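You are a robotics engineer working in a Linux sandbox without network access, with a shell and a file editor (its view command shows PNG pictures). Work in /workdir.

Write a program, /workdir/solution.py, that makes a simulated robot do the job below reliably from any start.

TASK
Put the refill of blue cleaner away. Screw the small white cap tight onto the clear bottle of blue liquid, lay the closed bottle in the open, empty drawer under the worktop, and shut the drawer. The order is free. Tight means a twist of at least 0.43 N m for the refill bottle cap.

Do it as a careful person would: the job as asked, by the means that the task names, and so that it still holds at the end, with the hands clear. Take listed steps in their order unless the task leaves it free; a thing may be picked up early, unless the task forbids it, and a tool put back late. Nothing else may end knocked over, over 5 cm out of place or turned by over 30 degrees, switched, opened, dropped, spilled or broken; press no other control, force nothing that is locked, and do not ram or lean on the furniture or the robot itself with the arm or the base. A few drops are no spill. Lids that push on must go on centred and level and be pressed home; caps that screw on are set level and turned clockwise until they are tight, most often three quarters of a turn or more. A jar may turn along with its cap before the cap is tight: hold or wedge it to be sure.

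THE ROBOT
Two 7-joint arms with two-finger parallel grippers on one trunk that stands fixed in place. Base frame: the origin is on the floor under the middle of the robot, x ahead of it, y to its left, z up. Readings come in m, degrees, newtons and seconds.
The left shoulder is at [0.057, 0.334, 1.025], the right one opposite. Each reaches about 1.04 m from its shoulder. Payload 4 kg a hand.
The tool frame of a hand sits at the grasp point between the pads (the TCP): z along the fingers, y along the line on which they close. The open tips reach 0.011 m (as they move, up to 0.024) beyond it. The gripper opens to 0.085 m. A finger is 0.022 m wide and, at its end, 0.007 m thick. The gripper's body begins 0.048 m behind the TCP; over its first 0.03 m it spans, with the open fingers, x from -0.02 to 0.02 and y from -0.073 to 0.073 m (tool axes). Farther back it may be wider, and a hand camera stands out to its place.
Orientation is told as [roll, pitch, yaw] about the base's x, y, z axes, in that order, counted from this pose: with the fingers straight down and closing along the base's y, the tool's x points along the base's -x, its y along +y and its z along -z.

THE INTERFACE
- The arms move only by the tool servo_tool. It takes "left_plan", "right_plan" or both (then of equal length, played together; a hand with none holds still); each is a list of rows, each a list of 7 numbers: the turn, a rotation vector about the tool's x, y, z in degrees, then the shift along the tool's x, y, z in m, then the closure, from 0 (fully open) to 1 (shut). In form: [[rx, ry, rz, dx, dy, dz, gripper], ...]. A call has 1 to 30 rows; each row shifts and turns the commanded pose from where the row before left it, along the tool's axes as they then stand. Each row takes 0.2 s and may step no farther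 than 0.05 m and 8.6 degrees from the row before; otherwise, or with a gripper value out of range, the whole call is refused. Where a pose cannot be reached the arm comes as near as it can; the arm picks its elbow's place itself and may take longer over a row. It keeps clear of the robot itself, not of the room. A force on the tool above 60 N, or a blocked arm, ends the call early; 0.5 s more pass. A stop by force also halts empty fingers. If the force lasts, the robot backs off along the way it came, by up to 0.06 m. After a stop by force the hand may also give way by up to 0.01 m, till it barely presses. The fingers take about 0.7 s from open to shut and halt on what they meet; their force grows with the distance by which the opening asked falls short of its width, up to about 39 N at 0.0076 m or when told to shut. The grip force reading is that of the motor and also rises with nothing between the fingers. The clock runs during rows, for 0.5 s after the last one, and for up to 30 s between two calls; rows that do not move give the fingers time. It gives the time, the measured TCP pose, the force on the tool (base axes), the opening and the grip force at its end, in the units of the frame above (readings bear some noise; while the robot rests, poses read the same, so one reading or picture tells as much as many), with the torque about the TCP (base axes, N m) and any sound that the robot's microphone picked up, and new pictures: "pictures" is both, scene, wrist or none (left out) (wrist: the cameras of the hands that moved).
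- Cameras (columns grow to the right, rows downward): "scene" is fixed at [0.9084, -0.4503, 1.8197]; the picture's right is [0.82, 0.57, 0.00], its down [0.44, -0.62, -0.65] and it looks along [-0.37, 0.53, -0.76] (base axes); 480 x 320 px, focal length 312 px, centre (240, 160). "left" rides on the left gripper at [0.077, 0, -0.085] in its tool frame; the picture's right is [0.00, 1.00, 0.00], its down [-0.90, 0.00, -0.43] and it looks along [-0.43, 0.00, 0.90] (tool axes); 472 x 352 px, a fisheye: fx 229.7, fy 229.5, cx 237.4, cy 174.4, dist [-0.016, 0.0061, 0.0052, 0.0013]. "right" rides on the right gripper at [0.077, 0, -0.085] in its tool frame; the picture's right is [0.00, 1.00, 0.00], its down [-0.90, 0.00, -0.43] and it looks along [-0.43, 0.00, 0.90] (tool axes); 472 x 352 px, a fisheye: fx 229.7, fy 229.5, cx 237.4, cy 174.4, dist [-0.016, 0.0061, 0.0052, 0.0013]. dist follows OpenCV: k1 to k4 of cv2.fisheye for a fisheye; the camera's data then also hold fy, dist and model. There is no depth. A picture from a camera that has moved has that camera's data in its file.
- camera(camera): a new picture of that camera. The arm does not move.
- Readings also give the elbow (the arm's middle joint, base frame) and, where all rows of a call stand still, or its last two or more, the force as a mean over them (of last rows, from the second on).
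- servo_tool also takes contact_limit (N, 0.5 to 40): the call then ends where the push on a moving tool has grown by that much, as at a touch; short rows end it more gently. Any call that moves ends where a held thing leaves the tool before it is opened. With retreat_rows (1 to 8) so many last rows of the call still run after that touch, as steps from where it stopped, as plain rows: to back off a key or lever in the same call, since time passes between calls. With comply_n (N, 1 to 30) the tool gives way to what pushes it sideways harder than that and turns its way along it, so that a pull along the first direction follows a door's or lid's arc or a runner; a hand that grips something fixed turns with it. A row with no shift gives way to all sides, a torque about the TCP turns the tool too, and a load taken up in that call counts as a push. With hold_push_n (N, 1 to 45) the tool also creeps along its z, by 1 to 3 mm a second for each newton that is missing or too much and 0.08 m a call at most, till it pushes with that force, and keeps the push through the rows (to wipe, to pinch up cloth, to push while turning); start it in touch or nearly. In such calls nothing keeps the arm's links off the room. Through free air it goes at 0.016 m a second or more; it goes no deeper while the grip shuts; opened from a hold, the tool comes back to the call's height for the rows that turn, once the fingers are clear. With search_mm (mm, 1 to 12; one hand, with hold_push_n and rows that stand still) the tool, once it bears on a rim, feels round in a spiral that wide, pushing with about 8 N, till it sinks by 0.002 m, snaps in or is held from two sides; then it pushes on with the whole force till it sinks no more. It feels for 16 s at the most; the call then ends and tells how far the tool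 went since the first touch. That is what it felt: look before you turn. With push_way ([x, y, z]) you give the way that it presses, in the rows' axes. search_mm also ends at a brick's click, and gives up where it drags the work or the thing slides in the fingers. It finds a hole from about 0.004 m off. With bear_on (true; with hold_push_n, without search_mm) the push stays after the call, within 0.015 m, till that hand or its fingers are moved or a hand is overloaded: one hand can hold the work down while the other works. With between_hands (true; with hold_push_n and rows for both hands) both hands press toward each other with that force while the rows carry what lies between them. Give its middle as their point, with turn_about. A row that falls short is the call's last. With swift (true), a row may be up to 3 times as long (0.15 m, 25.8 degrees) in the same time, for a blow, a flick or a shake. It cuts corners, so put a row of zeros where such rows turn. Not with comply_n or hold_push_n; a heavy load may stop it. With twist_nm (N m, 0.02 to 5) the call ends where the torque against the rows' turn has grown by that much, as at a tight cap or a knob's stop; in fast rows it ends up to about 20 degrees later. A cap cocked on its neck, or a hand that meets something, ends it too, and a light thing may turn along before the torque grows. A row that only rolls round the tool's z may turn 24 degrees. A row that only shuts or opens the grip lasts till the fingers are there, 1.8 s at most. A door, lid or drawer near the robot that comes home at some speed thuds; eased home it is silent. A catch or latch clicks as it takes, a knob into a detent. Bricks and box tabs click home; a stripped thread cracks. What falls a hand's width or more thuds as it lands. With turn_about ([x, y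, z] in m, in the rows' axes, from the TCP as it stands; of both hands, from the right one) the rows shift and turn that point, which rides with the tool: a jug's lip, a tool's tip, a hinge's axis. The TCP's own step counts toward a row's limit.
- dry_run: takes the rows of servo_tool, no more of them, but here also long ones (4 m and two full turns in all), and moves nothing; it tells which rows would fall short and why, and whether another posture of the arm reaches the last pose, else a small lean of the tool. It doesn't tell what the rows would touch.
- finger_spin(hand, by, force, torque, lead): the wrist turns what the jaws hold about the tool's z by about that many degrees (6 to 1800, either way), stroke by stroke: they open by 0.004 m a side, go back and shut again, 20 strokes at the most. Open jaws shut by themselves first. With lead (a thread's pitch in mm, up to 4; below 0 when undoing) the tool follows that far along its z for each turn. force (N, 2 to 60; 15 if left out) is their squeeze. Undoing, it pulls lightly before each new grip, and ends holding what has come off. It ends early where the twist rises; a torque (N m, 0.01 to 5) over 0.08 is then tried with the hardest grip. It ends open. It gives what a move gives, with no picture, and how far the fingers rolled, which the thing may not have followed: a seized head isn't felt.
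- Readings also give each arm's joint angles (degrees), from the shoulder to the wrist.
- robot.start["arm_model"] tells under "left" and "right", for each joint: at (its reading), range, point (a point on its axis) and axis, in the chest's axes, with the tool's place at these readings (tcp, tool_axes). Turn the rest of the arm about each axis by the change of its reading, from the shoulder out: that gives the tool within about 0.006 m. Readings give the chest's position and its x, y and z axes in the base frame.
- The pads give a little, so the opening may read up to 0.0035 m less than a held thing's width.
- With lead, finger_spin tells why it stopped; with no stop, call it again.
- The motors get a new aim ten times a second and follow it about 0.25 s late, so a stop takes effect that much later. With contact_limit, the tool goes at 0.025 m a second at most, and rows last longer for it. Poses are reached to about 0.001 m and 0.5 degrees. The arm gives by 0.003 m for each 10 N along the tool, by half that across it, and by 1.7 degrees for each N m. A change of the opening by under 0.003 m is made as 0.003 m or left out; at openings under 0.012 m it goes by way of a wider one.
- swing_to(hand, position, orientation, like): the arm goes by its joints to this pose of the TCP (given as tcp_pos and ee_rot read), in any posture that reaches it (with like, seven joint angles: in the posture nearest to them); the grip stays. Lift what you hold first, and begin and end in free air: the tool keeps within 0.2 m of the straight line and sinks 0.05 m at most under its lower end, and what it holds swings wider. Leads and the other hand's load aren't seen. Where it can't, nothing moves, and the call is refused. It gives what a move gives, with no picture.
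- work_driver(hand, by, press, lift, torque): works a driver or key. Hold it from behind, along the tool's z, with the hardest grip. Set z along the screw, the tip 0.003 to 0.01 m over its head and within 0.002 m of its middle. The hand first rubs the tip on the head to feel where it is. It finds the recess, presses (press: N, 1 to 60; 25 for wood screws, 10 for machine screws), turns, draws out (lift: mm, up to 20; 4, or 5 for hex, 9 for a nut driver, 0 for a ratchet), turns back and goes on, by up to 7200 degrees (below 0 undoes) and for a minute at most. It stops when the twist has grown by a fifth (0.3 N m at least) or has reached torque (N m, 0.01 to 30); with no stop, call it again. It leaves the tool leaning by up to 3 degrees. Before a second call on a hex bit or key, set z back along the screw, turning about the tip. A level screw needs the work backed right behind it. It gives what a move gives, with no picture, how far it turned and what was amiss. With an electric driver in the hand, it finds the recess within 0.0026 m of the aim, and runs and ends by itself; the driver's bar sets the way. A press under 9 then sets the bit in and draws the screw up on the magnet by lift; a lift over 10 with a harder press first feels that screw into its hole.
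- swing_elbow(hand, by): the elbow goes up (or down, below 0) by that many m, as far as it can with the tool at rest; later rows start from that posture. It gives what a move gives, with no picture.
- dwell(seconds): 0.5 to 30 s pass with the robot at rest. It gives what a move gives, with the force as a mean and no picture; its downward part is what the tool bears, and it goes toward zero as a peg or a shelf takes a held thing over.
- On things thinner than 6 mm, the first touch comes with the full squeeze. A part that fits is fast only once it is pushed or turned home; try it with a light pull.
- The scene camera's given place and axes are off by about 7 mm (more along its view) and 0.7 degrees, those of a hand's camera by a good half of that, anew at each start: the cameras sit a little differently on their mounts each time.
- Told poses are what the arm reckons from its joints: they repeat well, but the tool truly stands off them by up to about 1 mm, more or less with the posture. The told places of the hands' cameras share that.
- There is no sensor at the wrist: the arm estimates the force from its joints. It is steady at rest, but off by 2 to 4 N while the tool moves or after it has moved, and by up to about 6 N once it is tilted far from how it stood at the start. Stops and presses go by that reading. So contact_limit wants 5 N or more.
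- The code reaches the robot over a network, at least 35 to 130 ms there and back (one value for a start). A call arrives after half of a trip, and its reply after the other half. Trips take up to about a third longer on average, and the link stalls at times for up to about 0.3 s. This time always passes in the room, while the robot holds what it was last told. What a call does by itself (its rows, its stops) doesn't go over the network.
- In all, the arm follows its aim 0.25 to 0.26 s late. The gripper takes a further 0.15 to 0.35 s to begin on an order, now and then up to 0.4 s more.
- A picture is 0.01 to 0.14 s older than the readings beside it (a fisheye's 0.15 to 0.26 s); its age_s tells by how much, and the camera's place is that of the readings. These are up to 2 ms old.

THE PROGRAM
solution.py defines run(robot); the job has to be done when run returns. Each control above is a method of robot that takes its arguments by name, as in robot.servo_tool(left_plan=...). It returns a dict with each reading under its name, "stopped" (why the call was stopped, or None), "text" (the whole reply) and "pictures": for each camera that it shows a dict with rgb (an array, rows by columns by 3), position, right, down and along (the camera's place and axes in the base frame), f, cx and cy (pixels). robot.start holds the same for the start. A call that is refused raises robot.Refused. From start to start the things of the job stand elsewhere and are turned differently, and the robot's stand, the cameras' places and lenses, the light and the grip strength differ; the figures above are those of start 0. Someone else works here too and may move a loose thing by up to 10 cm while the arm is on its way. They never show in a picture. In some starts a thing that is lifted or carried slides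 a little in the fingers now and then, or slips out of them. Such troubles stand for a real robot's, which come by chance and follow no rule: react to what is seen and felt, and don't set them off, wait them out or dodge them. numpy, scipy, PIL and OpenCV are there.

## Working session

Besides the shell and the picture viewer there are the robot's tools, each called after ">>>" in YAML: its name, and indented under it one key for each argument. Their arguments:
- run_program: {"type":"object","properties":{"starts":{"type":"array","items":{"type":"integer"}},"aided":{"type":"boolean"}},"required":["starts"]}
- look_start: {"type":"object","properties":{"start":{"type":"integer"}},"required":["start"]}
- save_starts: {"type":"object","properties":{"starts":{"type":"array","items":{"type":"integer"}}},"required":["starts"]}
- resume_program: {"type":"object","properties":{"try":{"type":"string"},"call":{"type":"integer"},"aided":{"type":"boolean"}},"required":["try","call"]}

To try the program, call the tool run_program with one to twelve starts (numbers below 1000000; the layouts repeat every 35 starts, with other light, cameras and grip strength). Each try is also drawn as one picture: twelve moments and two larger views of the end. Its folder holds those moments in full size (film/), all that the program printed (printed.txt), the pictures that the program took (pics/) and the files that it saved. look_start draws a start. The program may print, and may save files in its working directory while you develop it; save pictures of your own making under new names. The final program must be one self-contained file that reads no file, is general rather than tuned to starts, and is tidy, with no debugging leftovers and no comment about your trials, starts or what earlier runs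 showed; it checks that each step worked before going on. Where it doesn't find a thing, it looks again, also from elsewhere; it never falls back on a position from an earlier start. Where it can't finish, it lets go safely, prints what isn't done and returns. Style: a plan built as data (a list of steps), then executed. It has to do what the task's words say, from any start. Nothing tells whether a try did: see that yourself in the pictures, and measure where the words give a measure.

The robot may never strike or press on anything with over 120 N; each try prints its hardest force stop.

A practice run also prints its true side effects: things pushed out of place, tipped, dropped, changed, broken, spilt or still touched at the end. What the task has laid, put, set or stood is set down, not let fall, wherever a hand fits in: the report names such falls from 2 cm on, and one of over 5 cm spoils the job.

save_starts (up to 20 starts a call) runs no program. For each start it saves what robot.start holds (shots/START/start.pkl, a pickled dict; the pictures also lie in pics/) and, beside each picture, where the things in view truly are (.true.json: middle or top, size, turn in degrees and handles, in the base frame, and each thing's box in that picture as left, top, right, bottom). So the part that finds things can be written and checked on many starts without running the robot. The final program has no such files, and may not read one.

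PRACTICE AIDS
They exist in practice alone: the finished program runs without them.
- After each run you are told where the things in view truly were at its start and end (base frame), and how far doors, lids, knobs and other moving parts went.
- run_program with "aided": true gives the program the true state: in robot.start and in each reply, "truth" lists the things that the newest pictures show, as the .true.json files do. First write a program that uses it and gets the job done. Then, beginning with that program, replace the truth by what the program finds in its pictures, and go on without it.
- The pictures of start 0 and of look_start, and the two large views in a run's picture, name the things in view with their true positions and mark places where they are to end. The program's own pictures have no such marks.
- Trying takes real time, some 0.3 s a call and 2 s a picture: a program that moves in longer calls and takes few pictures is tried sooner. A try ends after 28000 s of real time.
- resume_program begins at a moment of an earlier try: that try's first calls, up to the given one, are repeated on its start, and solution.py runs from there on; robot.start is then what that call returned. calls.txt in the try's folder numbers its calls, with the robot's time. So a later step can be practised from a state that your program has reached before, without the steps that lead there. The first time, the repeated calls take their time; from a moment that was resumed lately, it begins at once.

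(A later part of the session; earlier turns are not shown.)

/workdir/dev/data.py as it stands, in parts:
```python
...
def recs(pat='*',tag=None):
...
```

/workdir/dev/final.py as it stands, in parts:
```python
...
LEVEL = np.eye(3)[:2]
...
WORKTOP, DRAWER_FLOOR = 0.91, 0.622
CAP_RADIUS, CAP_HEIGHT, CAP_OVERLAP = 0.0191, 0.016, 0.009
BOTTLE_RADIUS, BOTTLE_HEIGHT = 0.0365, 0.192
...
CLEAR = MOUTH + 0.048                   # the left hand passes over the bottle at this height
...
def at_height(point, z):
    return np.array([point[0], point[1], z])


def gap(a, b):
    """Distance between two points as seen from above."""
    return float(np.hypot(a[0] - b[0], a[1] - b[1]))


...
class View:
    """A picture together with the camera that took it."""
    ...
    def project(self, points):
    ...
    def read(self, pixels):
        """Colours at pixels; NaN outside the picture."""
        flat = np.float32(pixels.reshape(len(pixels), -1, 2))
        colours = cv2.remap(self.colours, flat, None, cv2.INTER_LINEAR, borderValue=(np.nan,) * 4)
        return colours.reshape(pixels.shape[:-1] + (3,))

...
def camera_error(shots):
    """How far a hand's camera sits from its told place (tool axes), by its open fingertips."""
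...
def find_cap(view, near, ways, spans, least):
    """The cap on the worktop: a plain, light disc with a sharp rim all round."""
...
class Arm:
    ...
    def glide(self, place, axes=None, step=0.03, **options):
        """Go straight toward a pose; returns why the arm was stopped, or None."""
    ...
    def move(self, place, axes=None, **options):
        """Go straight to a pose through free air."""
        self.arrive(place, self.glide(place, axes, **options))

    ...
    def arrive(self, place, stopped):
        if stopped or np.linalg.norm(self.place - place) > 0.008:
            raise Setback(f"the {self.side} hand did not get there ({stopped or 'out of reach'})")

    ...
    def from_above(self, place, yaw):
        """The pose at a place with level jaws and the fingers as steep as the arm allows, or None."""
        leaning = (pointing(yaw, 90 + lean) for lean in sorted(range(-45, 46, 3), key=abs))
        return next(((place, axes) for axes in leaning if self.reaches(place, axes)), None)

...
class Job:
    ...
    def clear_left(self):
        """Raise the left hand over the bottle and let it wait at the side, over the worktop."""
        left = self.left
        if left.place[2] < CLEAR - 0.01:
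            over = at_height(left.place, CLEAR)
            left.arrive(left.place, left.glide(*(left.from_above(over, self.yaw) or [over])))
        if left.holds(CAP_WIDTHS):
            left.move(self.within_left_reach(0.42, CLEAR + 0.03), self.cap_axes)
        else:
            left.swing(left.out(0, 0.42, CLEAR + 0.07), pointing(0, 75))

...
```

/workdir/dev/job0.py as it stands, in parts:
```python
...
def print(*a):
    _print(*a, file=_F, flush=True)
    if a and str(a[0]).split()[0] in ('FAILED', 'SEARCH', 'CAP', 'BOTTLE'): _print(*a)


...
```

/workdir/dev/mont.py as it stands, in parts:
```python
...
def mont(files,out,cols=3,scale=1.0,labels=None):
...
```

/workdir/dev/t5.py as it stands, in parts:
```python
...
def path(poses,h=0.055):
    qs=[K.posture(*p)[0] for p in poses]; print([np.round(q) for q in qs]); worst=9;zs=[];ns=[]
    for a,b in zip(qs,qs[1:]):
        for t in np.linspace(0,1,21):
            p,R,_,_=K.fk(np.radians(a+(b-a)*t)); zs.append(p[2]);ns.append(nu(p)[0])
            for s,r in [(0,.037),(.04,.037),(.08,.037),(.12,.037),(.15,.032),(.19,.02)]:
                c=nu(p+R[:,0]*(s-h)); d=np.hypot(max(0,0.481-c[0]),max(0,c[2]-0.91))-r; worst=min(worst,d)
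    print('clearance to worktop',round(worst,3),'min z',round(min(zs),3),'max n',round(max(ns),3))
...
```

>>> run_program:
  starts: [11,17,13]
  aided: true

```text
start 11: the program ran to its end; ended at 221 s after 114 calls; force stops 0; side effects: none; picture: runs/016_start11/film.png
truly, at the start (base frame, m): refill bottle middle [0.713, 0.02, 1.006], turned 31.0 degrees; second sink unit drawer inside top [0.634, -0.081, 0.622], turned -45.0 degrees; second sink unit drawer middle [0.588, -0.127, 0.643], slid to 0.4 (shut 0.0, open 0.475); refill bottle cap middle [0.564, 0.182, 0.918], turned 45.0 degrees; tea mug middle [0.465, 0.423, 0.957], turned -125.0 degrees
truly, at the end (base frame, m): refill bottle middle [0.864, 0.131, 0.658], turned 134.0 degrees; second sink unit drawer middle [0.87, 0.156, 0.643], slid to -0.0 (shut 0.0, open 0.475); tea mug middle [0.465, 0.423, 0.957], turned -125.0 degrees; soap pump middle [0.543, 0.586, 1.045], slid to -0.0 (shut 0.0, open 0.013); nail brush middle [0.668, 0.357, 0.927], turned 25.0 degrees
truly, parts that move: second sink unit drawer slides from 0 (shut) to 475 (open) mm: 400 at the start, -0 to 400 on the way, -0 at the end; soap pump slides from 0 (shut) to 13 (open) mm: -0 at the start, -0 to -0 on the way, -0 at the end; top sink unit drawer slides from 0 (shut) to 475 (open) mm: 0 at the start, 0 to 0 on the way, 0 at the end; third sink unit drawer slides from 0 (shut) to 475 (open) mm: 0 at the start, 0 to 0 on the way, 0 at the end
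Could not pick up the cap: the cap is not to be seen where it was looked for.
Could not pick up the cap: the left hand did not get there (out of reach).
Could not screw the cap tight: the left hand did not get there (out of reach).
The bottle is capped and lies in the shut drawer.

start 17: the program ran to its end; ended at 219 s after 105 calls; force stops 0; side effects: none; picture: runs/016_start17/film.png
truly, at the start (base frame, m): refill bottle middle [0.992, 0.053, 1.006], turned -154.0 degrees; second sink unit drawer inside top [0.74, -0.116, 0.622], turned -45.0 degrees; second sink unit drawer middle [0.694, -0.162, 0.643], slid to 0.4 (shut 0.0, open 0.475); tea mug middle [0.571, 0.387, 0.957], turned -125.0 degrees
truly, at the end (base frame, m): refill bottle middle [0.962, 0.107, 0.658], turned -47.0 degrees; second sink unit drawer middle [0.976, 0.121, 0.643], slid to -0.0 (shut 0.0, open 0.475); tea mug middle [0.571, 0.387, 0.957], turned -125.0 degrees; soap pump middle [0.649, 0.551, 1.045], slid to -0.0 (shut 0.0, open 0.013)
truly, parts that move: second sink unit drawer slides from 0 (shut) to 475 (open) mm: 400 at the start, -0 to 400 on the way, -0 at the end; soap pump slides from 0 (shut) to 13 (open) mm: -0 at the start, -0 to -0 on the way, -0 at the end; top sink unit drawer slides from 0 (shut) to 475 (open) mm: 0 at the start, 0 to 0 on the way, 0 at the end; third sink unit drawer slides from 0 (shut) to 475 (open) mm: 0 at the start, 0 to 0 on the way, 0 at the end
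Could not pick up the cap: the left hand did not get there (out of reach).
Could not screw the cap tight: the left hand did not get there (out of reach).
The bottle is capped and lies in the shut drawer.

start 13: the program ran to its end; ended at 200 s after 92 calls; force stops 0; side effects: none; picture: runs/016_start13/film.png
truly, at the start (base frame, m): refill bottle middle [0.53, 0.221, 1.006], turned 5.0 degrees; second sink unit drawer inside top [0.669, -0.116, 0.622], turned -45.0 degrees; second sink unit drawer middle [0.623, -0.162, 0.643], slid to 0.4 (shut 0.0, open 0.475); refill bottle cap middle [0.586, 0.133, 0.918], turned 45.0 degrees; tea mug middle [0.501, 0.387, 0.957], turned -125.0 degrees
truly, at the end (base frame, m): refill bottle middle [0.893, 0.107, 0.658], turned -45.0 degrees; second sink unit drawer middle [0.906, 0.121, 0.643], slid to -0.0 (shut 0.0, open 0.475); tea mug middle [0.501, 0.387, 0.957], turned -125.0 degrees; soap pump middle [0.578, 0.551, 1.045], slid to -0.0 (shut 0.0, open 0.013); nail brush middle [0.69, 0.308, 0.927], turned 25.0 degrees
truly, parts that move: second sink unit drawer slides from 0 (shut) to 475 (open) mm: 400 at the start, -0 to 400 on the way, -0 at the end; soap pump slides from 0 (shut) to 13 (open) mm: -0 at the start, -0 to -0 on the way, -0 at the end; top sink unit drawer slides from 0 (shut) to 475 (open) mm: 0 at the start, 0 to 0 on the way, 0 at the end; third sink unit drawer slides from 0 (shut) to 475 (open) mm: 0 at the start, 0 to 0 on the way, 0 at the end
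Could not pick up the cap: the left hand did not get there (out of reach).
Could not screw the cap tight: the left hand did not get there (out of reach).
The bottle is capped and lies in the shut drawer.
```

```bash
cd /workdir; cat runs/016_start11/details.txt | cut -c1-210
```

```text
== survey attempt 0
  #1 8s swing left  [530.0, 159.0, 1220.0] w 85.3 F [-1.0, -2.0, 1.0] 
FOUND survey/find_edge merit 0.42 [392.0, 483.0] 
FOUND survey/find_drawer merit 0.74 [442.0, -280.0, 0.0] err [-2.1, 4.9, 0.0] tilt None
  #4 20s swing right  [612.0, -121.0, 1050.0] w 85.3 F [-0.0, -0.0, 2.0] 
== take_cap attempt 0
  #6 21s swing left  [530.0, 159.0, 1220.0] w 85.3 F [0.0, -1.0, -1.0] 
FOUND sight_bottle/find_bottle merit 1.91 [717.0, 24.0, 910.0] err [5.9, 0.1, 0.0] tilt 0
MISSED take_cap/find_cap merit 0.20 [570.0, 181.0, 910.0] err [3.9, 5.0, 0.0] tilt 0
SETBACK take_cap Setback('the cap is not to be seen where it was looked for')
== regroup attempt 0
  #10 24s servo left  [530.0, 159.0, 1220.0] w 85.3 F [0.0, -1.0, -1.0] 
  #11 26s swing left  [480.0, 330.0, 1220.0] w 85.3 F [1.0, -1.0, 0.0] 
  #12 26s servo right  [612.0, -121.0, 1050.0] w 85.3 F [-0.0, 0.0, 2.0] 
  #13 27s servo right  [592.0, -128.0, 1017.0] w 85.3 F [0.0, -1.0, 2.0] 
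  #14 28s servo right  [612.0, -120.0, 1050.0] w 85.3 F [-0.0, 0.0, 2.0] 
== take_cap attempt 1
  #15 30s swing left  [480.0, 330.0, 1220.0] w 85.3 F [1.0, -1.0, 1.0] 
FOUND sight_bottle/find_bottle merit 2.17 [715.0, 22.0, 910.0] err [3.2, 0.1, 0.0] tilt 0
FOUND take_cap/find_cap merit 0.57 [574.0, 182.0, 910.0] err [7.1, 6.7, 0.0] tilt 0
  #19 39s swing left  [573.0, 182.0, 1180.0] w 85.3 F [-0.0, -2.0, 1.0] 
FOUND take_cap/find_cap merit 0.39 [562.0, 181.0, 910.0] err [-2.2, -0.1, 0.0] tilt 0
FOUND sight_bottle/find_bottle merit 2.08 [715.0, 22.0, 910.0] err [3.2, 0.1, 0.0] tilt 0
  #23 41s servo left  [562.0, 182.0, 1020.0] w 85.3 F [1.0, -1.0, 2.0] 
FOUND take_cap/find_cap merit 0.37 [563.0, 183.0, 910.0] err [-0.4, -1.2, 0.0] tilt 0
FOUND sight_bottle/find_bottle merit 2.15 [715.0, 22.0, 910.0] err [3.2, 0.1, 0.0] tilt 0
  #27 42s servo left  [563.0, 182.0, 971.0] w 85.3 F [2.0, -1.0, 1.0] 
FOUND take_cap/find_cap merit 0.26 [564.0, 182.0, 910.0] err [0.0, 0.2, 0.0] tilt 0
FOUND sight_bottle/find_bottle merit 1.82 [715.0, 22.0, 910.0] err [3.2, 0.1, 0.0] tilt 0
  #31 44s servo left  [563.0, 182.0, 971.0] w 66.3 F [2.0, -1.0, 1.0] 
  #32 46s servo left {'contact_limit': 8} [564.0, 182.0, 934.0] w 66.3 F [-1.0, -1.0, 0.0] 
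  #33 48s servo left  [564.0, 182.0, 934.0] w 38.5 F [-1.0, -1.0, 0.0] 
  #34 50s servo left  [564.0, 182.0, 1150.0] w 38.5 F [1.0, -2.0, -1.0] 
SETBACK take_cap Setback('the left hand did not get there (out of reach)')
== regroup attempt 1
  #35 52s servo left  [480.0, 310.0, 1181.0] w 38.5 F [1.0, -2.0, -1.0] 
  #36 53s servo right  [612.0, -120.0, 1050.0] w 85.3 F [0.0, 0.0, 2.0] 
  #37 54s servo right  [593.0, -128.0, 1017.0] w 85.3 F [1.0, 0.0, 2.0] 
  #38 55s servo right  [612.0, -120.0, 1050.0] w 85.3 F [-1.0, -1.0, 2.0] 
== bring_bottle attempt 0
FOUND sight_bottle/find_bottle merit 1.44 [715.0, 22.0, 910.0] err [3.2, 0.1, 0.0] tilt 0
  #41 56s servo right  [592.0, -44.0, 1016.0] w 85.3 F [-1.0, 2.0, 2.0] 
FOUND grasp_bottle/fit_bottle merit 0.65 [713.0, 21.0, 910.0] err [1.3, -0.6, 0.0] tilt 0
  #43 58s servo right  [643.0, -17.0, 1017.0] w 85.3 F [-1.0, 1.0, 1.0] 
FOUND grasp_bottle/fit_bottle merit 0.66 [714.0, 20.0, 910.0] err [0.5, 0.3, 0.0] tilt 0
  #45 59s servo right  [660.0, -8.0, 1017.0] w 85.3 F [0.0, -0.0, 2.0] 
  #46 60s servo right  [715.0, 22.0, 1017.0] w 85.3 F [-1.0, -0.0, 3.0] 
  #47 63s servo right  [716.0, 22.0, 1018.0] w 60.8 F [0.0, 2.0, 3.0] 
  #48 64s servo right  [715.0, 21.0, 1037.0] w 60.8 F [-1.0, 1.0, -4.0] 
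  #49 67s servo right  [597.0, 192.0, 1038.0] w 60.3 F [-2.0, -1.0, -2.0] 
  #50 70s servo right {'contact_limit': 6} [598.0, 192.0, 1019.0] w 60.3 F [-0.0, -2.0, -0.0] {'stopped': "stopped in row 10 (right hand): the force on the tool changed by as much as was asked; the commanded po
  #51 71s servo right  [598.0, 192.0, 1019.0] w 85.3 F [0.0, -1.0, 1.0] 
  #52 73s servo right  [497.0, 94.0, 1016.0] w 85.3 F [-0.0, 0.0, 1.0] 
== hold_bottle attempt 0
FOUND sight_bottle/find_bottle merit 1.62 [603.0, 204.0, 910.0] err [12.1, -5.6, 0.0] tilt 0
  #55 74s servo right  [503.0, 106.0, 1017.0] w 85.3 F [0.0, -1.0, 1.0] 
FOUND grasp_bottle/fit_bottle merit 0.70 [599.0, 193.0, 910.0] err [2.3, -1.0, 0.0] tilt 0
  #57 76s servo right  [542.0, 137.0, 1017.0] w 85.3 F [-1.0, 0.0, 2.0] 
FOUND grasp_bottle/fit_bottle merit 0.68 [598.0, 191.0, 910.0] err [-0.1, -0.0, 0.0] tilt 0
  #59 77s servo right  [554.0, 149.0, 1017.0] w 85.3 F [-2.0, -2.0, 0.0] 
  #60 78s servo right  [599.0, 193.0, 1017.0] w 85.3 F [-2.0, 0.0, 2.0] 
  #61 80s servo right  [599.0, 193.0, 1018.0] w 60.3 F [-1.0, 0.0, 2.0] 
== seat_cap attempt 0
  #62 83s servo left  [598.0, 193.0, 1150.0] w 38.5 F [1.0, -2.0, -1.0] 
FOUND held_cap/fit_cap merit 0.66 [599.0, 193.0, 1124.0] err [1.0, 1.0, -1.5] tilt 0
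  #64 84s servo left  [598.0, 194.0, 1135.0] w 38.5 F [-0.0, -1.0, 1.0] 
  #65 86s servo left {'contact_limit': 6} [598.0, 193.0, 1117.0] w 38.5 F [1.0, -2.0, -1.0] {'stopped': "stopped in row 10 (left hand): the force on the tool changed by as much as was asked; the commanded pose 
FOUND held_cap/fit_cap merit 0.68 [599.0, 194.0, 1092.0] err [0.8, 0.1, -1.2] tilt 0
FOUND held_cap/fit_cap merit 0.69 [599.0, 193.0, 1092.0] err [0.7, 0.1, -1.2] tilt 0
  #68 88s servo left  [598.0, 193.0, 1117.0] w 60.8 F [1.0, -2.0, -1.0] 
== tighten_cap attempt 0
  #69 89s servo left  [598.0, 194.0, 1117.0] w 60.8 F [1.0, -2.0, -0.0] 
  #70 90s servo left  [599.0, 194.0, 1117.0] w 60.8 F [1.0, -1.0, -1.0] 
FOUND tighten_cap/fit_cap merit 0.68 [597.0, 192.0, 1092.0] err [-1.1, 0.2, -0.9] tilt 0
  #72 131s finge left {'by': 720} [599.0, 193.0, 1116.0] w 57.7 F [2.0, -1.0, -1.0] {'stopped': 'the twist at the wrist rose to the torque asked for', 'fingers rolled': 336.0, 'strokes': 4}
  #73 132s servo left  [598.0, 193.0, 1116.0] w 38.7 F [2.0, -2.0, -1.0] 
  #74 134s servo left {'contact_limit': 8} [599.0, 194.0, 1117.0] w 38.7 F [-0.0, -0.0, -3.0] {'stopped': "stopped in row 5 (left hand): the force on the tool changed by as much as was asked; the commanded pose
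  #75 135s servo left  [599.0, 193.0, 1116.0] w 38.7 F [0.0, -0.0, -0.0] 
  #76 136s servo left  [599.0, 193.0, 1115.0] w 70.7 F [0.0, -2.0, 0.0] 
  #77 140s servo left  [598.0, 192.0, 1151.0] w 70.7 F [-0.0, -3.0, -1.0] 
SETBACK tighten_cap Setback('the left hand did not get there (out of reach)')
== regroup attempt 0
  #78 141s servo left  [599.0, 192.0, 1151.0] w 85.3 F [-0.0, -2.0, -1.0] 
  #79 148s swing left  [479.0, 330.0, 1220.0] w 85.3 F [2.0, -1.0, 1.0] 
  #80 149s servo right {'contact_limit': 6} [599.0, 194.0, 1017.0] w 60.3 F [-0.0, 0.0, -0.0] {'stopped': "stopped in row 5 (right hand): the force on the tool changed by as much as was asked; the commanded pos
  #81 151s servo right  [599.0, 194.0, 1017.0] w 84.8 F [-1.0, 0.0, 1.0] 
  #82 153s servo right  [498.0, 96.0, 1018.0] w 85.3 F [-0.0, 2.0, 1.0] 
  #83 156s servo right  [612.0, -120.0, 1051.0] w 85.3 F [-2.0, -0.0, 2.0] 
== lay_bottle attempt 0
FOUND sight_bottle/find_bottle merit 1.64 [597.0, 224.0, 910.0] err [20.7, -23.5, 0.0] tilt 0
  #87 160s servo right  [501.0, 122.0, 1016.0] w 85.3 F [-1.0, -1.0, 2.0] 
FOUND grasp_bottle/fit_bottle merit 0.67 [599.0, 194.0, 910.0] err [0.7, -0.3, 0.0] tilt 0
  #89 162s servo right  [540.0, 138.0, 1018.0] w 85.3 F [0.0, 1.0, 3.0] 
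FOUND grasp_bottle/fit_bottle merit 0.66 [598.0, 194.0, 910.0] err [-0.1, -1.1, 0.0] tilt 0
  #91 163s servo right  [556.0, 152.0, 977.0] w 84.8 F [0.0, 1.0, 1.0] 
  #92 165s servo right  [599.0, 195.0, 978.0] w 85.3 F [-0.0, 0.0, 1.0] 
  #93 167s servo right  [599.0, 195.0, 979.0] w 60.1 F [-1.0, 0.0, 5.0] 
  #94 168s servo right  [599.0, 195.0, 998.0] w 60.1 F [-1.0, -0.0, -3.0] 
  #95 172s servo right  [617.0, -106.0, 997.0] w 60.1 F [0.0, 0.0, -3.0] 
  #96 174s servo right  [618.0, -104.0, 1011.0] w 60.1 F [0.0, -0.0, -4.0] 
  #97 178s swing right  [558.0, -164.0, 920.0] w 60.1 F [-2.0, -2.0, -5.0] 
  #98 181s servo right  [558.0, -164.0, 822.0] w 60.1 F [0.0, -0.0, -5.0] 
  #99 182s servo right  [560.0, -164.0, 687.0] w 60.1 F [-1.0, -1.0, -6.0] 
  #100 185s servo right {'contact_limit': 10} [559.0, -164.0, 664.0] w 60.1 F [-3.0, -1.0, -2.0] {'stopped': "stopped in row 11 (right hand): the force on the tool changed by as much as was asked; the commanded
  #101 186s servo right  [560.0, -165.0, 664.0] w 85.3 F [-0.0, -0.0, 0.0] 
  #102 188s servo right  [557.0, -163.0, 821.0] w 85.3 F [-2.0, -1.0, -2.0] 
  #104 189s servo right  [559.0, -163.0, 822.0] w 85.3 F [-1.0, -1.0, 0.0] 
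  #105 191s servo right  [557.0, -164.0, 920.0] w 85.3 F [-0.0, -1.0, 1.0] 
  #106 196s swing right  [618.0, -104.0, 1011.0] w 85.3 F [1.0, -1.0, 0.0] 
  #107 198s servo right  [616.0, -107.0, 997.0] w 85.3 F [0.0, -0.0, 2.0] 
== shut_drawer attempt 0
  #108 202s servo right  [451.0, -385.0, 819.0] w 0.0 F [-2.0, -1.0, 1.0] 
  #109 204s servo right  [449.0, -387.0, 700.0] w 0.0 F [-1.0, -0.0, 3.0] 
  #110 208s servo right  [505.0, -331.0, 700.0] w 0.0 F [-2.0, -3.0, -0.0] 
  #111 213s servo right  [732.0, -105.0, 702.0] w 0.0 F [-3.0, -2.0, 2.0] 
  #112 217s servo right {'contact_limit': 15} [766.0, -71.0, 703.0] w 0.0 F [-3.0, -3.0, 2.0] {'stopped': "stopped in row 20 (right hand): the force on the tool changed by as much as was asked; the commanded po
  #113 219s servo right  [695.0, -140.0, 702.0] w 0.0 F [-0.0, 0.0, 0.0] 
  #114 221s servo right  [617.0, -218.0, 850.0] w 85.3 F [-0.0, -2.0, 1.0] 
END yaw 220 cam [-4.3, 1.3, 0.5] [-2.8, -0.7, 1.7] cpu 10
```

```bash
cd /workdir; for s in 17 13; do echo "## $s"; grep -B4 SETBACK runs/016_start$s/details.txt | cut -c1-200; grep -E 'FOUND|MISSED|END' runs/016_start$s/details.txt | cut -c1-120; done; grep -A22 '== bring' runs/016_start17/details.txt | cut -c1-160
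```

```text
## 17
  #22 37s servo left  [726.0, 202.0, 970.0] w 66.4 F [0.0, 1.0, 2.0] 
  #23 39s servo left {'contact_limit': 8} [729.0, 203.0, 935.0] w 66.4 F [1.0, 1.0, 1.0] 
  #24 40s servo left  [729.0, 204.0, 935.0] w 38.3 F [1.0, 1.0, 1.0] 
  #25 42s servo left  [728.0, 204.0, 1149.0] w 38.3 F [0.0, 0.0, -2.0] 
SETBACK take_cap Setback('the left hand did not get there (out of reach)')
--
  #65 132s servo left {'contact_limit': 8} [609.0, 247.0, 1120.0] w 38.9 F [-1.0, -1.0, -4.0] {'stopped': "stopped in row 6 (left hand): the force on the tool changed by as much as was asked; the comm
  #66 133s servo left  [608.0, 247.0, 1118.0] w 38.9 F [1.0, 0.0, 1.0] 
  #67 134s servo left  [608.0, 246.0, 1117.0] w 69.9 F [2.0, -0.0, 2.0] 
  #68 138s servo left  [609.0, 246.0, 1151.0] w 69.9 F [2.0, 0.0, 0.0] 
SETBACK tighten_cap Setback('the left hand did not get there (out of reach)')
FOUND survey/find_edge merit 0.60 [390.0, 530.0] 
FOUND survey/find_drawer merit 0.84 [537.0, -305.0, 0.0] err [-3.0, -9.8, 0.0] tilt None
FOUND sight_bottle/find_bottle merit 1.06 [995.0, 62.0, 910.0] err [8.9, -4.3, 0.0] tilt 0
FOUND take_cap/find_cap merit 0.56 [732.0, 204.0, 910.0] err [2.0, 3.2, 0.0] tilt 0
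FOUND take_cap/find_cap merit 0.47 [726.0, 202.0, 910.0] err [-3.0, 0.6, 0.0] tilt 0
FOUND sight_bottle/find_bottle merit 1.63 [990.0, 49.0, 910.0] err [-4.4, 1.0, 0.0] tilt 0
FOUND take_cap/find_cap merit 0.58 [726.0, 203.0, 910.0] err [-2.7, -0.0, 0.0] tilt 0
FOUND sight_bottle/find_bottle merit 1.10 [992.0, 59.0, 910.0] err [3.6, -4.3, 0.0] tilt 0
FOUND take_cap/find_cap merit 0.46 [728.0, 204.0, 910.0] err [-0.8, 1.2, 0.0] tilt 0
FOUND sight_bottle/find_bottle merit 1.03 [992.0, 59.0, 910.0] err [3.6, -4.3, 0.0] tilt 0
FOUND sight_bottle/find_bottle merit 1.05 [990.0, 53.0, 910.0] err [-1.8, -1.6, 0.0] tilt 0
FOUND grasp_bottle/fit_bottle merit 0.69 [1003.0, 58.0, 910.0] err [11.4, 3.7, 0.0] tilt 0
FOUND grasp_bottle/fit_bottle merit 0.65 [994.0, 55.0, 910.0] err [3.4, 0.2, 0.0] tilt 0
FOUND sight_bottle/find_bottle merit 1.81 [604.0, 253.0, 910.0] err [2.7, -8.3, 0.0] tilt 0
FOUND grasp_bottle/fit_bottle merit 0.74 [609.0, 247.0, 910.0] err [2.4, -0.5, 0.0] tilt 0
FOUND grasp_bottle/fit_bottle merit 0.79 [607.0, 245.0, 910.0] err [-0.3, -0.8, 0.0] tilt 0
FOUND held_cap/fit_cap merit 0.62 [609.0, 248.0, 1123.0] err [0.4, 1.3, -2.1] tilt 0
FOUND held_cap/fit_cap merit 0.64 [608.0, 245.0, 1093.0] err [-1.5, 0.8, -0.1] tilt 0
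FOUND held_cap/fit_cap merit 0.66 [609.0, 246.0, 1092.0] err [-0.1, 0.9, -1.2] tilt 0
FOUND tighten_cap/fit_cap merit 0.68 [605.0, 245.0, 1096.0] err [-3.4, -0.7, 3.0] tilt 0
FOUND sight_bottle/find_bottle merit 1.45 [608.0, 253.0, 910.0] err [2.6, -4.2, 0.0] tilt 0
FOUND grasp_bottle/fit_bottle merit 0.70 [610.0, 250.0, 910.0] err [2.3, -0.2, 0.0] tilt 0
FOUND grasp_bottle/fit_bottle merit 0.73 [609.0, 248.0, 910.0] err [0.2, -0.5, 0.0] tilt 0
END yaw 200 cam [-3.3, 2.7, -0.7] [4.0, -1.8, -3.8] cpu 9
## 13
  #22 33s servo left  [585.0, 132.0, 969.0] w 66.3 F [-0.0, -2.0, 0.0] 
  #23 35s servo left {'contact_limit': 8} [585.0, 133.0, 934.0] w 66.3 F [-1.0, -2.0, 2.0] 
  #24 37s servo left  [585.0, 133.0, 935.0] w 38.7 F [-1.0, -1.0, 2.0] 
  #25 39s servo left  [584.0, 132.0, 1150.0] w 38.7 F [-1.0, 0.0, 0.0] 
SETBACK take_cap Setback('the left hand did not get there (out of reach)')
--
  #52 111s servo left {'contact_limit': 8} [530.0, 222.0, 1116.0] w 38.7 F [-1.0, 1.0, -2.0] {'stopped': "stopped in row 5 (left hand): the force on the tool changed by as much as was asked; the comma
  #53 112s servo left  [531.0, 221.0, 1116.0] w 38.7 F [-1.0, 2.0, 1.0] 
  #54 113s servo left  [530.0, 221.0, 1116.0] w 70.1 F [-1.0, 1.0, 1.0] 
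  #55 117s servo left  [530.0, 221.0, 1150.0] w 70.1 F [1.0, 0.0, 2.0] 
SETBACK tighten_cap Setback('the left hand did not get there (out of reach)')
FOUND survey/find_edge merit 0.43 [391.0, 475.0] 
FOUND survey/find_drawer merit 0.82 [469.0, -306.0, 0.0] err [-1.9, -7.1, 0.0] tilt None
FOUND sight_bottle/find_bottle merit 1.71 [533.0, 216.0, 910.0] err [-1.3, 5.9, 0.0] tilt 0
FOUND take_cap/find_cap merit 0.51 [585.0, 127.0, 910.0] err [-5.0, 3.4, 0.0] tilt 0
FOUND take_cap/find_cap merit 0.48 [586.0, 134.0, 910.0] err [0.5, -0.8, 0.0] tilt 0
FOUND sight_bottle/find_bottle merit 1.77 [526.0, 235.0, 910.0] err [6.8, -12.8, 0.0] tilt 0
FOUND take_cap/find_cap merit 0.50 [585.0, 132.0, 910.0] err [-1.2, -0.3, 0.0] tilt 0
FOUND sight_bottle/find_bottle merit 1.00 [529.0, 220.0, 910.0] err [-1.3, 0.5, 0.0] tilt 0
FOUND take_cap/find_cap merit 0.33 [585.0, 133.0, 910.0] err [-0.8, -0.3, 0.0] tilt 0
FOUND sight_bottle/find_bottle merit 0.59 [531.0, 222.0, 910.0] err [1.4, 0.6, 0.0] tilt 0
FOUND sight_bottle/find_bottle merit 0.66 [528.0, 237.0, 910.0] err [9.5, -12.7, 0.0] tilt 0
FOUND grasp_bottle/fit_bottle merit 0.67 [528.0, 222.0, 910.0] err [-0.5, -1.7, 0.0] tilt 0
FOUND grasp_bottle/fit_bottle merit 0.63 [531.0, 222.0, 910.0] err [1.3, 0.3, 0.0] tilt 0
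FOUND held_cap/fit_cap merit 0.58 [533.0, 221.0, 1126.0] err [-1.4, 0.8, 0.7] tilt 0
FOUND held_cap/fit_cap merit 0.64 [531.0, 224.0, 1102.0] err [-1.0, 0.0, -0.2] tilt 0
FOUND held_cap/fit_cap merit 0.65 [531.0, 222.0, 1092.0] err [-0.6, 0.3, 0.2] tilt 0
FOUND tighten_cap/fit_cap merit 0.66 [530.0, 222.0, 1093.0] err [-1.1, 0.4, 0.8] tilt 0
FOUND sight_bottle/find_bottle merit 0.77 [528.0, 237.0, 910.0] err [8.8, -12.0, 0.0] tilt 0
FOUND grasp_bottle/fit_bottle merit 0.64 [528.0, 221.0, 910.0] err [-1.6, -0.6, 0.0] tilt 0
FOUND grasp_bottle/fit_bottle merit 0.63 [531.0, 224.0, 910.0] err [1.7, -0.7, 0.0] tilt 0
END yaw 280 cam [-3.3, -3.7, -2.3] [-3.0, -0.2, 2.2] cpu 8
== bring_bottle attempt 0
FOUND sight_bottle/find_bottle merit 1.05 [990.0, 53.0, 910.0] err [-1.8, -1.6, 0.0] tilt 0
  #32 50s servo right  [860.0, -0.0, 1016.0] w 85.3 F [-1.0, 2.0, 2.0] 
FOUND grasp_bottle/fit_bottle merit 0.69 [1003.0, 58.0, 910.0] err [11.4, 3.7, 0.0] tilt 0
  #34 52s servo right  [928.0, 28.0, 1017.0] w 85.3 F [-1.0, 4.0, 2.0] 
FOUND grasp_bottle/fit_bottle merit 0.65 [994.0, 55.0, 910.0] err [3.4, 0.2, 0.0] tilt 0
  #36 53s servo right  [939.0, 32.0, 1017.0] w 85.3 F [-1.0, 1.0, 4.0] 
  #37 55s servo right  [996.0, 57.0, 1017.0] w 85.3 F [-1.0, 2.0, 3.0] 
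  #38 57s servo right  [996.0, 56.0, 1018.0] w 59.7 F [-2.0, 3.0, 4.0] 
  #39 60s servo right  [873.0, 5.0, 1037.0] w 59.7 F [-1.0, 3.0, -1.0] 
  #40 64s servo right  [608.0, 245.0, 1038.0] w 59.7 F [-2.0, 2.0, -2.0] 
  #41 67s servo right {'contact_limit': 6} [609.0, 246.0, 1018.0] w 59.7 F [-1.0, 3.0, 0.0] {'stopped': "stopped in row 11 (right hand): the force on the tool c
  #42 68s servo right  [609.0, 246.0, 1018.0] w 85.3 F [-0.0, 2.0, 3.0] 
  #43 70s servo right  [512.0, 144.0, 1017.0] w 85.3 F [-2.0, 3.0, 3.0] 
== hold_bottle attempt 0
FOUND sight_bottle/find_bottle merit 1.81 [604.0, 253.0, 910.0] err [2.7, -8.3, 0.0] tilt 0
  #46 71s servo right  [509.0, 151.0, 1017.0] w 85.3 F [-2.0, 3.0, 3.0] 
FOUND grasp_bottle/fit_bottle merit 0.74 [609.0, 247.0, 910.0] err [2.4, -0.5, 0.0] tilt 0
  #48 73s servo right  [554.0, 189.0, 1016.0] w 85.3 F [-2.0, 3.0, 2.0] 
FOUND grasp_bottle/fit_bottle merit 0.79 [607.0, 245.0, 910.0] err [-0.3, -0.8, 0.0] tilt 0
  #50 74s servo right  [566.0, 202.0, 1018.0] w 85.3 F [-2.0, 1.0, 3.0] 
  #51 75s servo right  [609.0, 247.0, 1016.0] w 85.3 F [-2.0, 2.0, 3.0] 
  #52 77s servo right  [609.0, 248.0, 1018.0] w 59.2 F [-2.0, 3.0, 5.0] 
```

```bash
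cd /workdir; cat > dev/t16.py <<'E'
import sys;sys.path.insert(0,'/workdir/dev')
import final as F
from final import *;from data import *
ALL=recs('01[12]*','overview,cap_high,cap_110,cap_60')
NEW=recs('016*')
L=[]
for run in sorted(set(r['run'] for r in ALL)):
    rs=[r for r in ALL if r['run']==run]
    e=camera_error([(View(r['pic']),r['place'],r['axes']) for r in rs[1:]])
    for r in rs: L.append((r['tag'],run,View(r['pic'],r['axes']@e*(r['tag']!='overview')),at_height(r['T']['refill bottle cap']['centre'],WORKTOP)))
print(set(r['tag'] for r in NEW))
ims=[]
for r in NEW:
    if 'take_cap/overview' in r['tag'] and 'refill bottle cap' in r['T']:
        c=at_height(r['T']['refill bottle cap']['centre'],WORKTOP); v=View(r['pic'])
        L.append(('overview',r['run'],v,c)); u=v.project(c).astype(int); ims.append(r['pic']['rgb'][u[1]-35:u[1]+35,u[0]-35:u[0]+35,::-1].copy())
mont(ims,'dev/m1.png',4,4)
F.found=lambda t,l,p,m:(p,m)
for R in(0.0191,0.0195,0.02):
    F.CAP_RADIUS=R; res={}
    for tag,run,v,c in L:
        p,m=find_cap(v,c,LEVEL,[.02,.02],0); res.setdefault(tag,[]).append((m,gap(p,c)*1000))
    for t,a in res.items():
        a=np.array(a); print(R,t,np.round(np.sort(a[:,0])[:5],2),'mean %.2f'%a[:,0].mean(),'err %.1f max %.1f'%(a[:,1].mean(),a[:,1].max()))
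E
python dev/t16.py
```

```text
{'right:grasp_bottle/sight_bottle', 'left:seat_cap/held_cap', 'right:take_cap/sight_bottle', 'left:<module>/tighten_cap', 'right:bring_bottle/grasp_bottle', 'left:take_cap/overview', 'right:<module>/lay_bottle', 'right:hold_bottle/grasp_bottle', 'left:survey/overview', 'scene:grasp_bottle/sight_bottle', 'right:lay_bottle/grasp_bottle', 'left:<module>/take_cap', 'scene:<module>/regroup', 'right:<module>/survey', 'scene:take_cap/sight_bottle'}
0.0191 overview [0.19 0.45 0.51 0.55 0.56] mean 0.57 err 5.0 max 9.6
0.0191 cap_high [0.33 0.37 0.42 0.48 0.52] mean 0.54 err 1.5 max 3.1
0.0191 cap_110 [0.36 0.38 0.4  0.42 0.42] mean 0.51 err 1.0 max 2.6
0.0191 cap_60 [0.25 0.26 0.32 0.34 0.35] mean 0.40 err 1.2 max 2.4
0.0195 overview [0.17 0.42 0.48 0.52 0.56] mean 0.56 err 4.9 max 9.6
0.0195 cap_high [0.35 0.37 0.42 0.46 0.53] mean 0.54 err 1.5 max 3.3
0.0195 cap_110 [0.34 0.38 0.4  0.43 0.44] mean 0.51 err 1.1 max 2.8
0.0195 cap_60 [0.3  0.31 0.33 0.34 0.38] mean 0.43 err 1.2 max 2.3
0.02 overview [0.1  0.33 0.42 0.46 0.52] mean 0.52 err 4.9 max 9.4
0.02 cap_high [0.34 0.35 0.38 0.43 0.49] mean 0.51 err 1.4 max 3.1
0.02 cap_110 [0.24 0.31 0.34 0.36 0.39] mean 0.44 err 1.0 max 2.3
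0.02 cap_60 [0.14 0.19 0.21 0.25 0.31] mean 0.34 err 1.2 max 2.4
```

View /workdir/dev/m1.png

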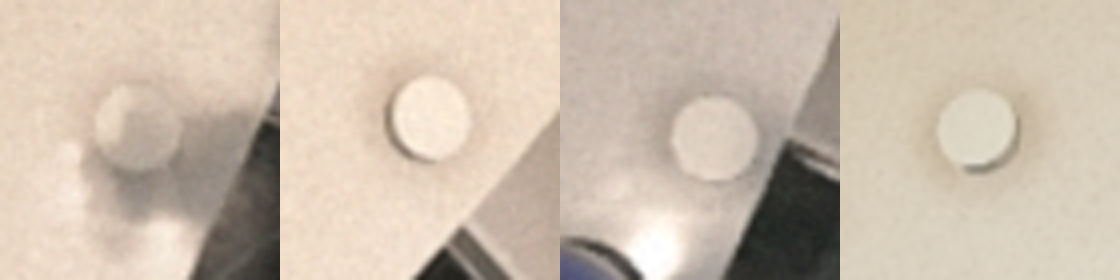

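```bash
cd /workdir; python - <<'E'
s=open('dev/final.py').read()
s=s.replace("""            over = at_height(left.place, CLEAR)
            left.arrive(left.place, left.glide(*(left.from_above(over, self.yaw) or [over])))
""","""            over = at_height(left.place, CLEAR)
            left.move(*(left.from_above(over, self.yaw) or [over]))
""")
s=s.replace("CAP_RADIUS, CAP_HEIGHT, CAP_OVERLAP = 0.0191,","CAP_RADIUS, CAP_HEIGHT, CAP_OVERLAP = 0.0193,")
open('dev/final.py','w').write(s)
E
cat dev/final.py dev/shim.py > solution.py
cat > dev/sum.py <<'E'
import sys,glob,re,collections,numpy as np
S=collections.defaultdict(list)
for d in sorted(glob.glob('/workdir/runs/'+sys.argv[1])):
    try: L=open(d+'/details.txt').read().split('\n')
    except Exception: continue
    run=d.split('/')[-1]; ex=[]
    for l in L:
        m=re.match(r'(FOUND|MISSED) (\S+) merit (\S+) \[.*?\] ?(err (\[.*?\]))?',l)
        if m:
            e=eval(m[5]) if m[5] else [0,0,0]
            S[m[2]].append((float(m[3]),np.hypot(e[0],e[1]),e[2],run))
            if m[1]=='MISSED': ex.append(l[:110])
        if 'SETBACK' in l or 'REFUSED' in l: ex.append(l[:170])
        if 'search_mm' in l: ex.append('search')
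        m=re.search(r"'fingers rolled': (\S+),",l)
        if m: ex.append('rolled '+m[1])
        if 'heard' in l: ex.append(re.search(r"#\d+",l)[0]+l[l.index("'heard'"):][7:60])
    print(run,' | '.join(ex))
for k,v in S.items():
    a=np.array([x[:3] for x in v]); print(k.ljust(28),len(a),'merit',np.sort(a[:,0])[:4],'err',np.round(np.sort(a[:,1])[-4:],1),v[a[:,1].argmax()][3],'z %.1f..%.1f'%(a[:,2].min(),a[:,2].max()))
E
```

```text
(no output)
```

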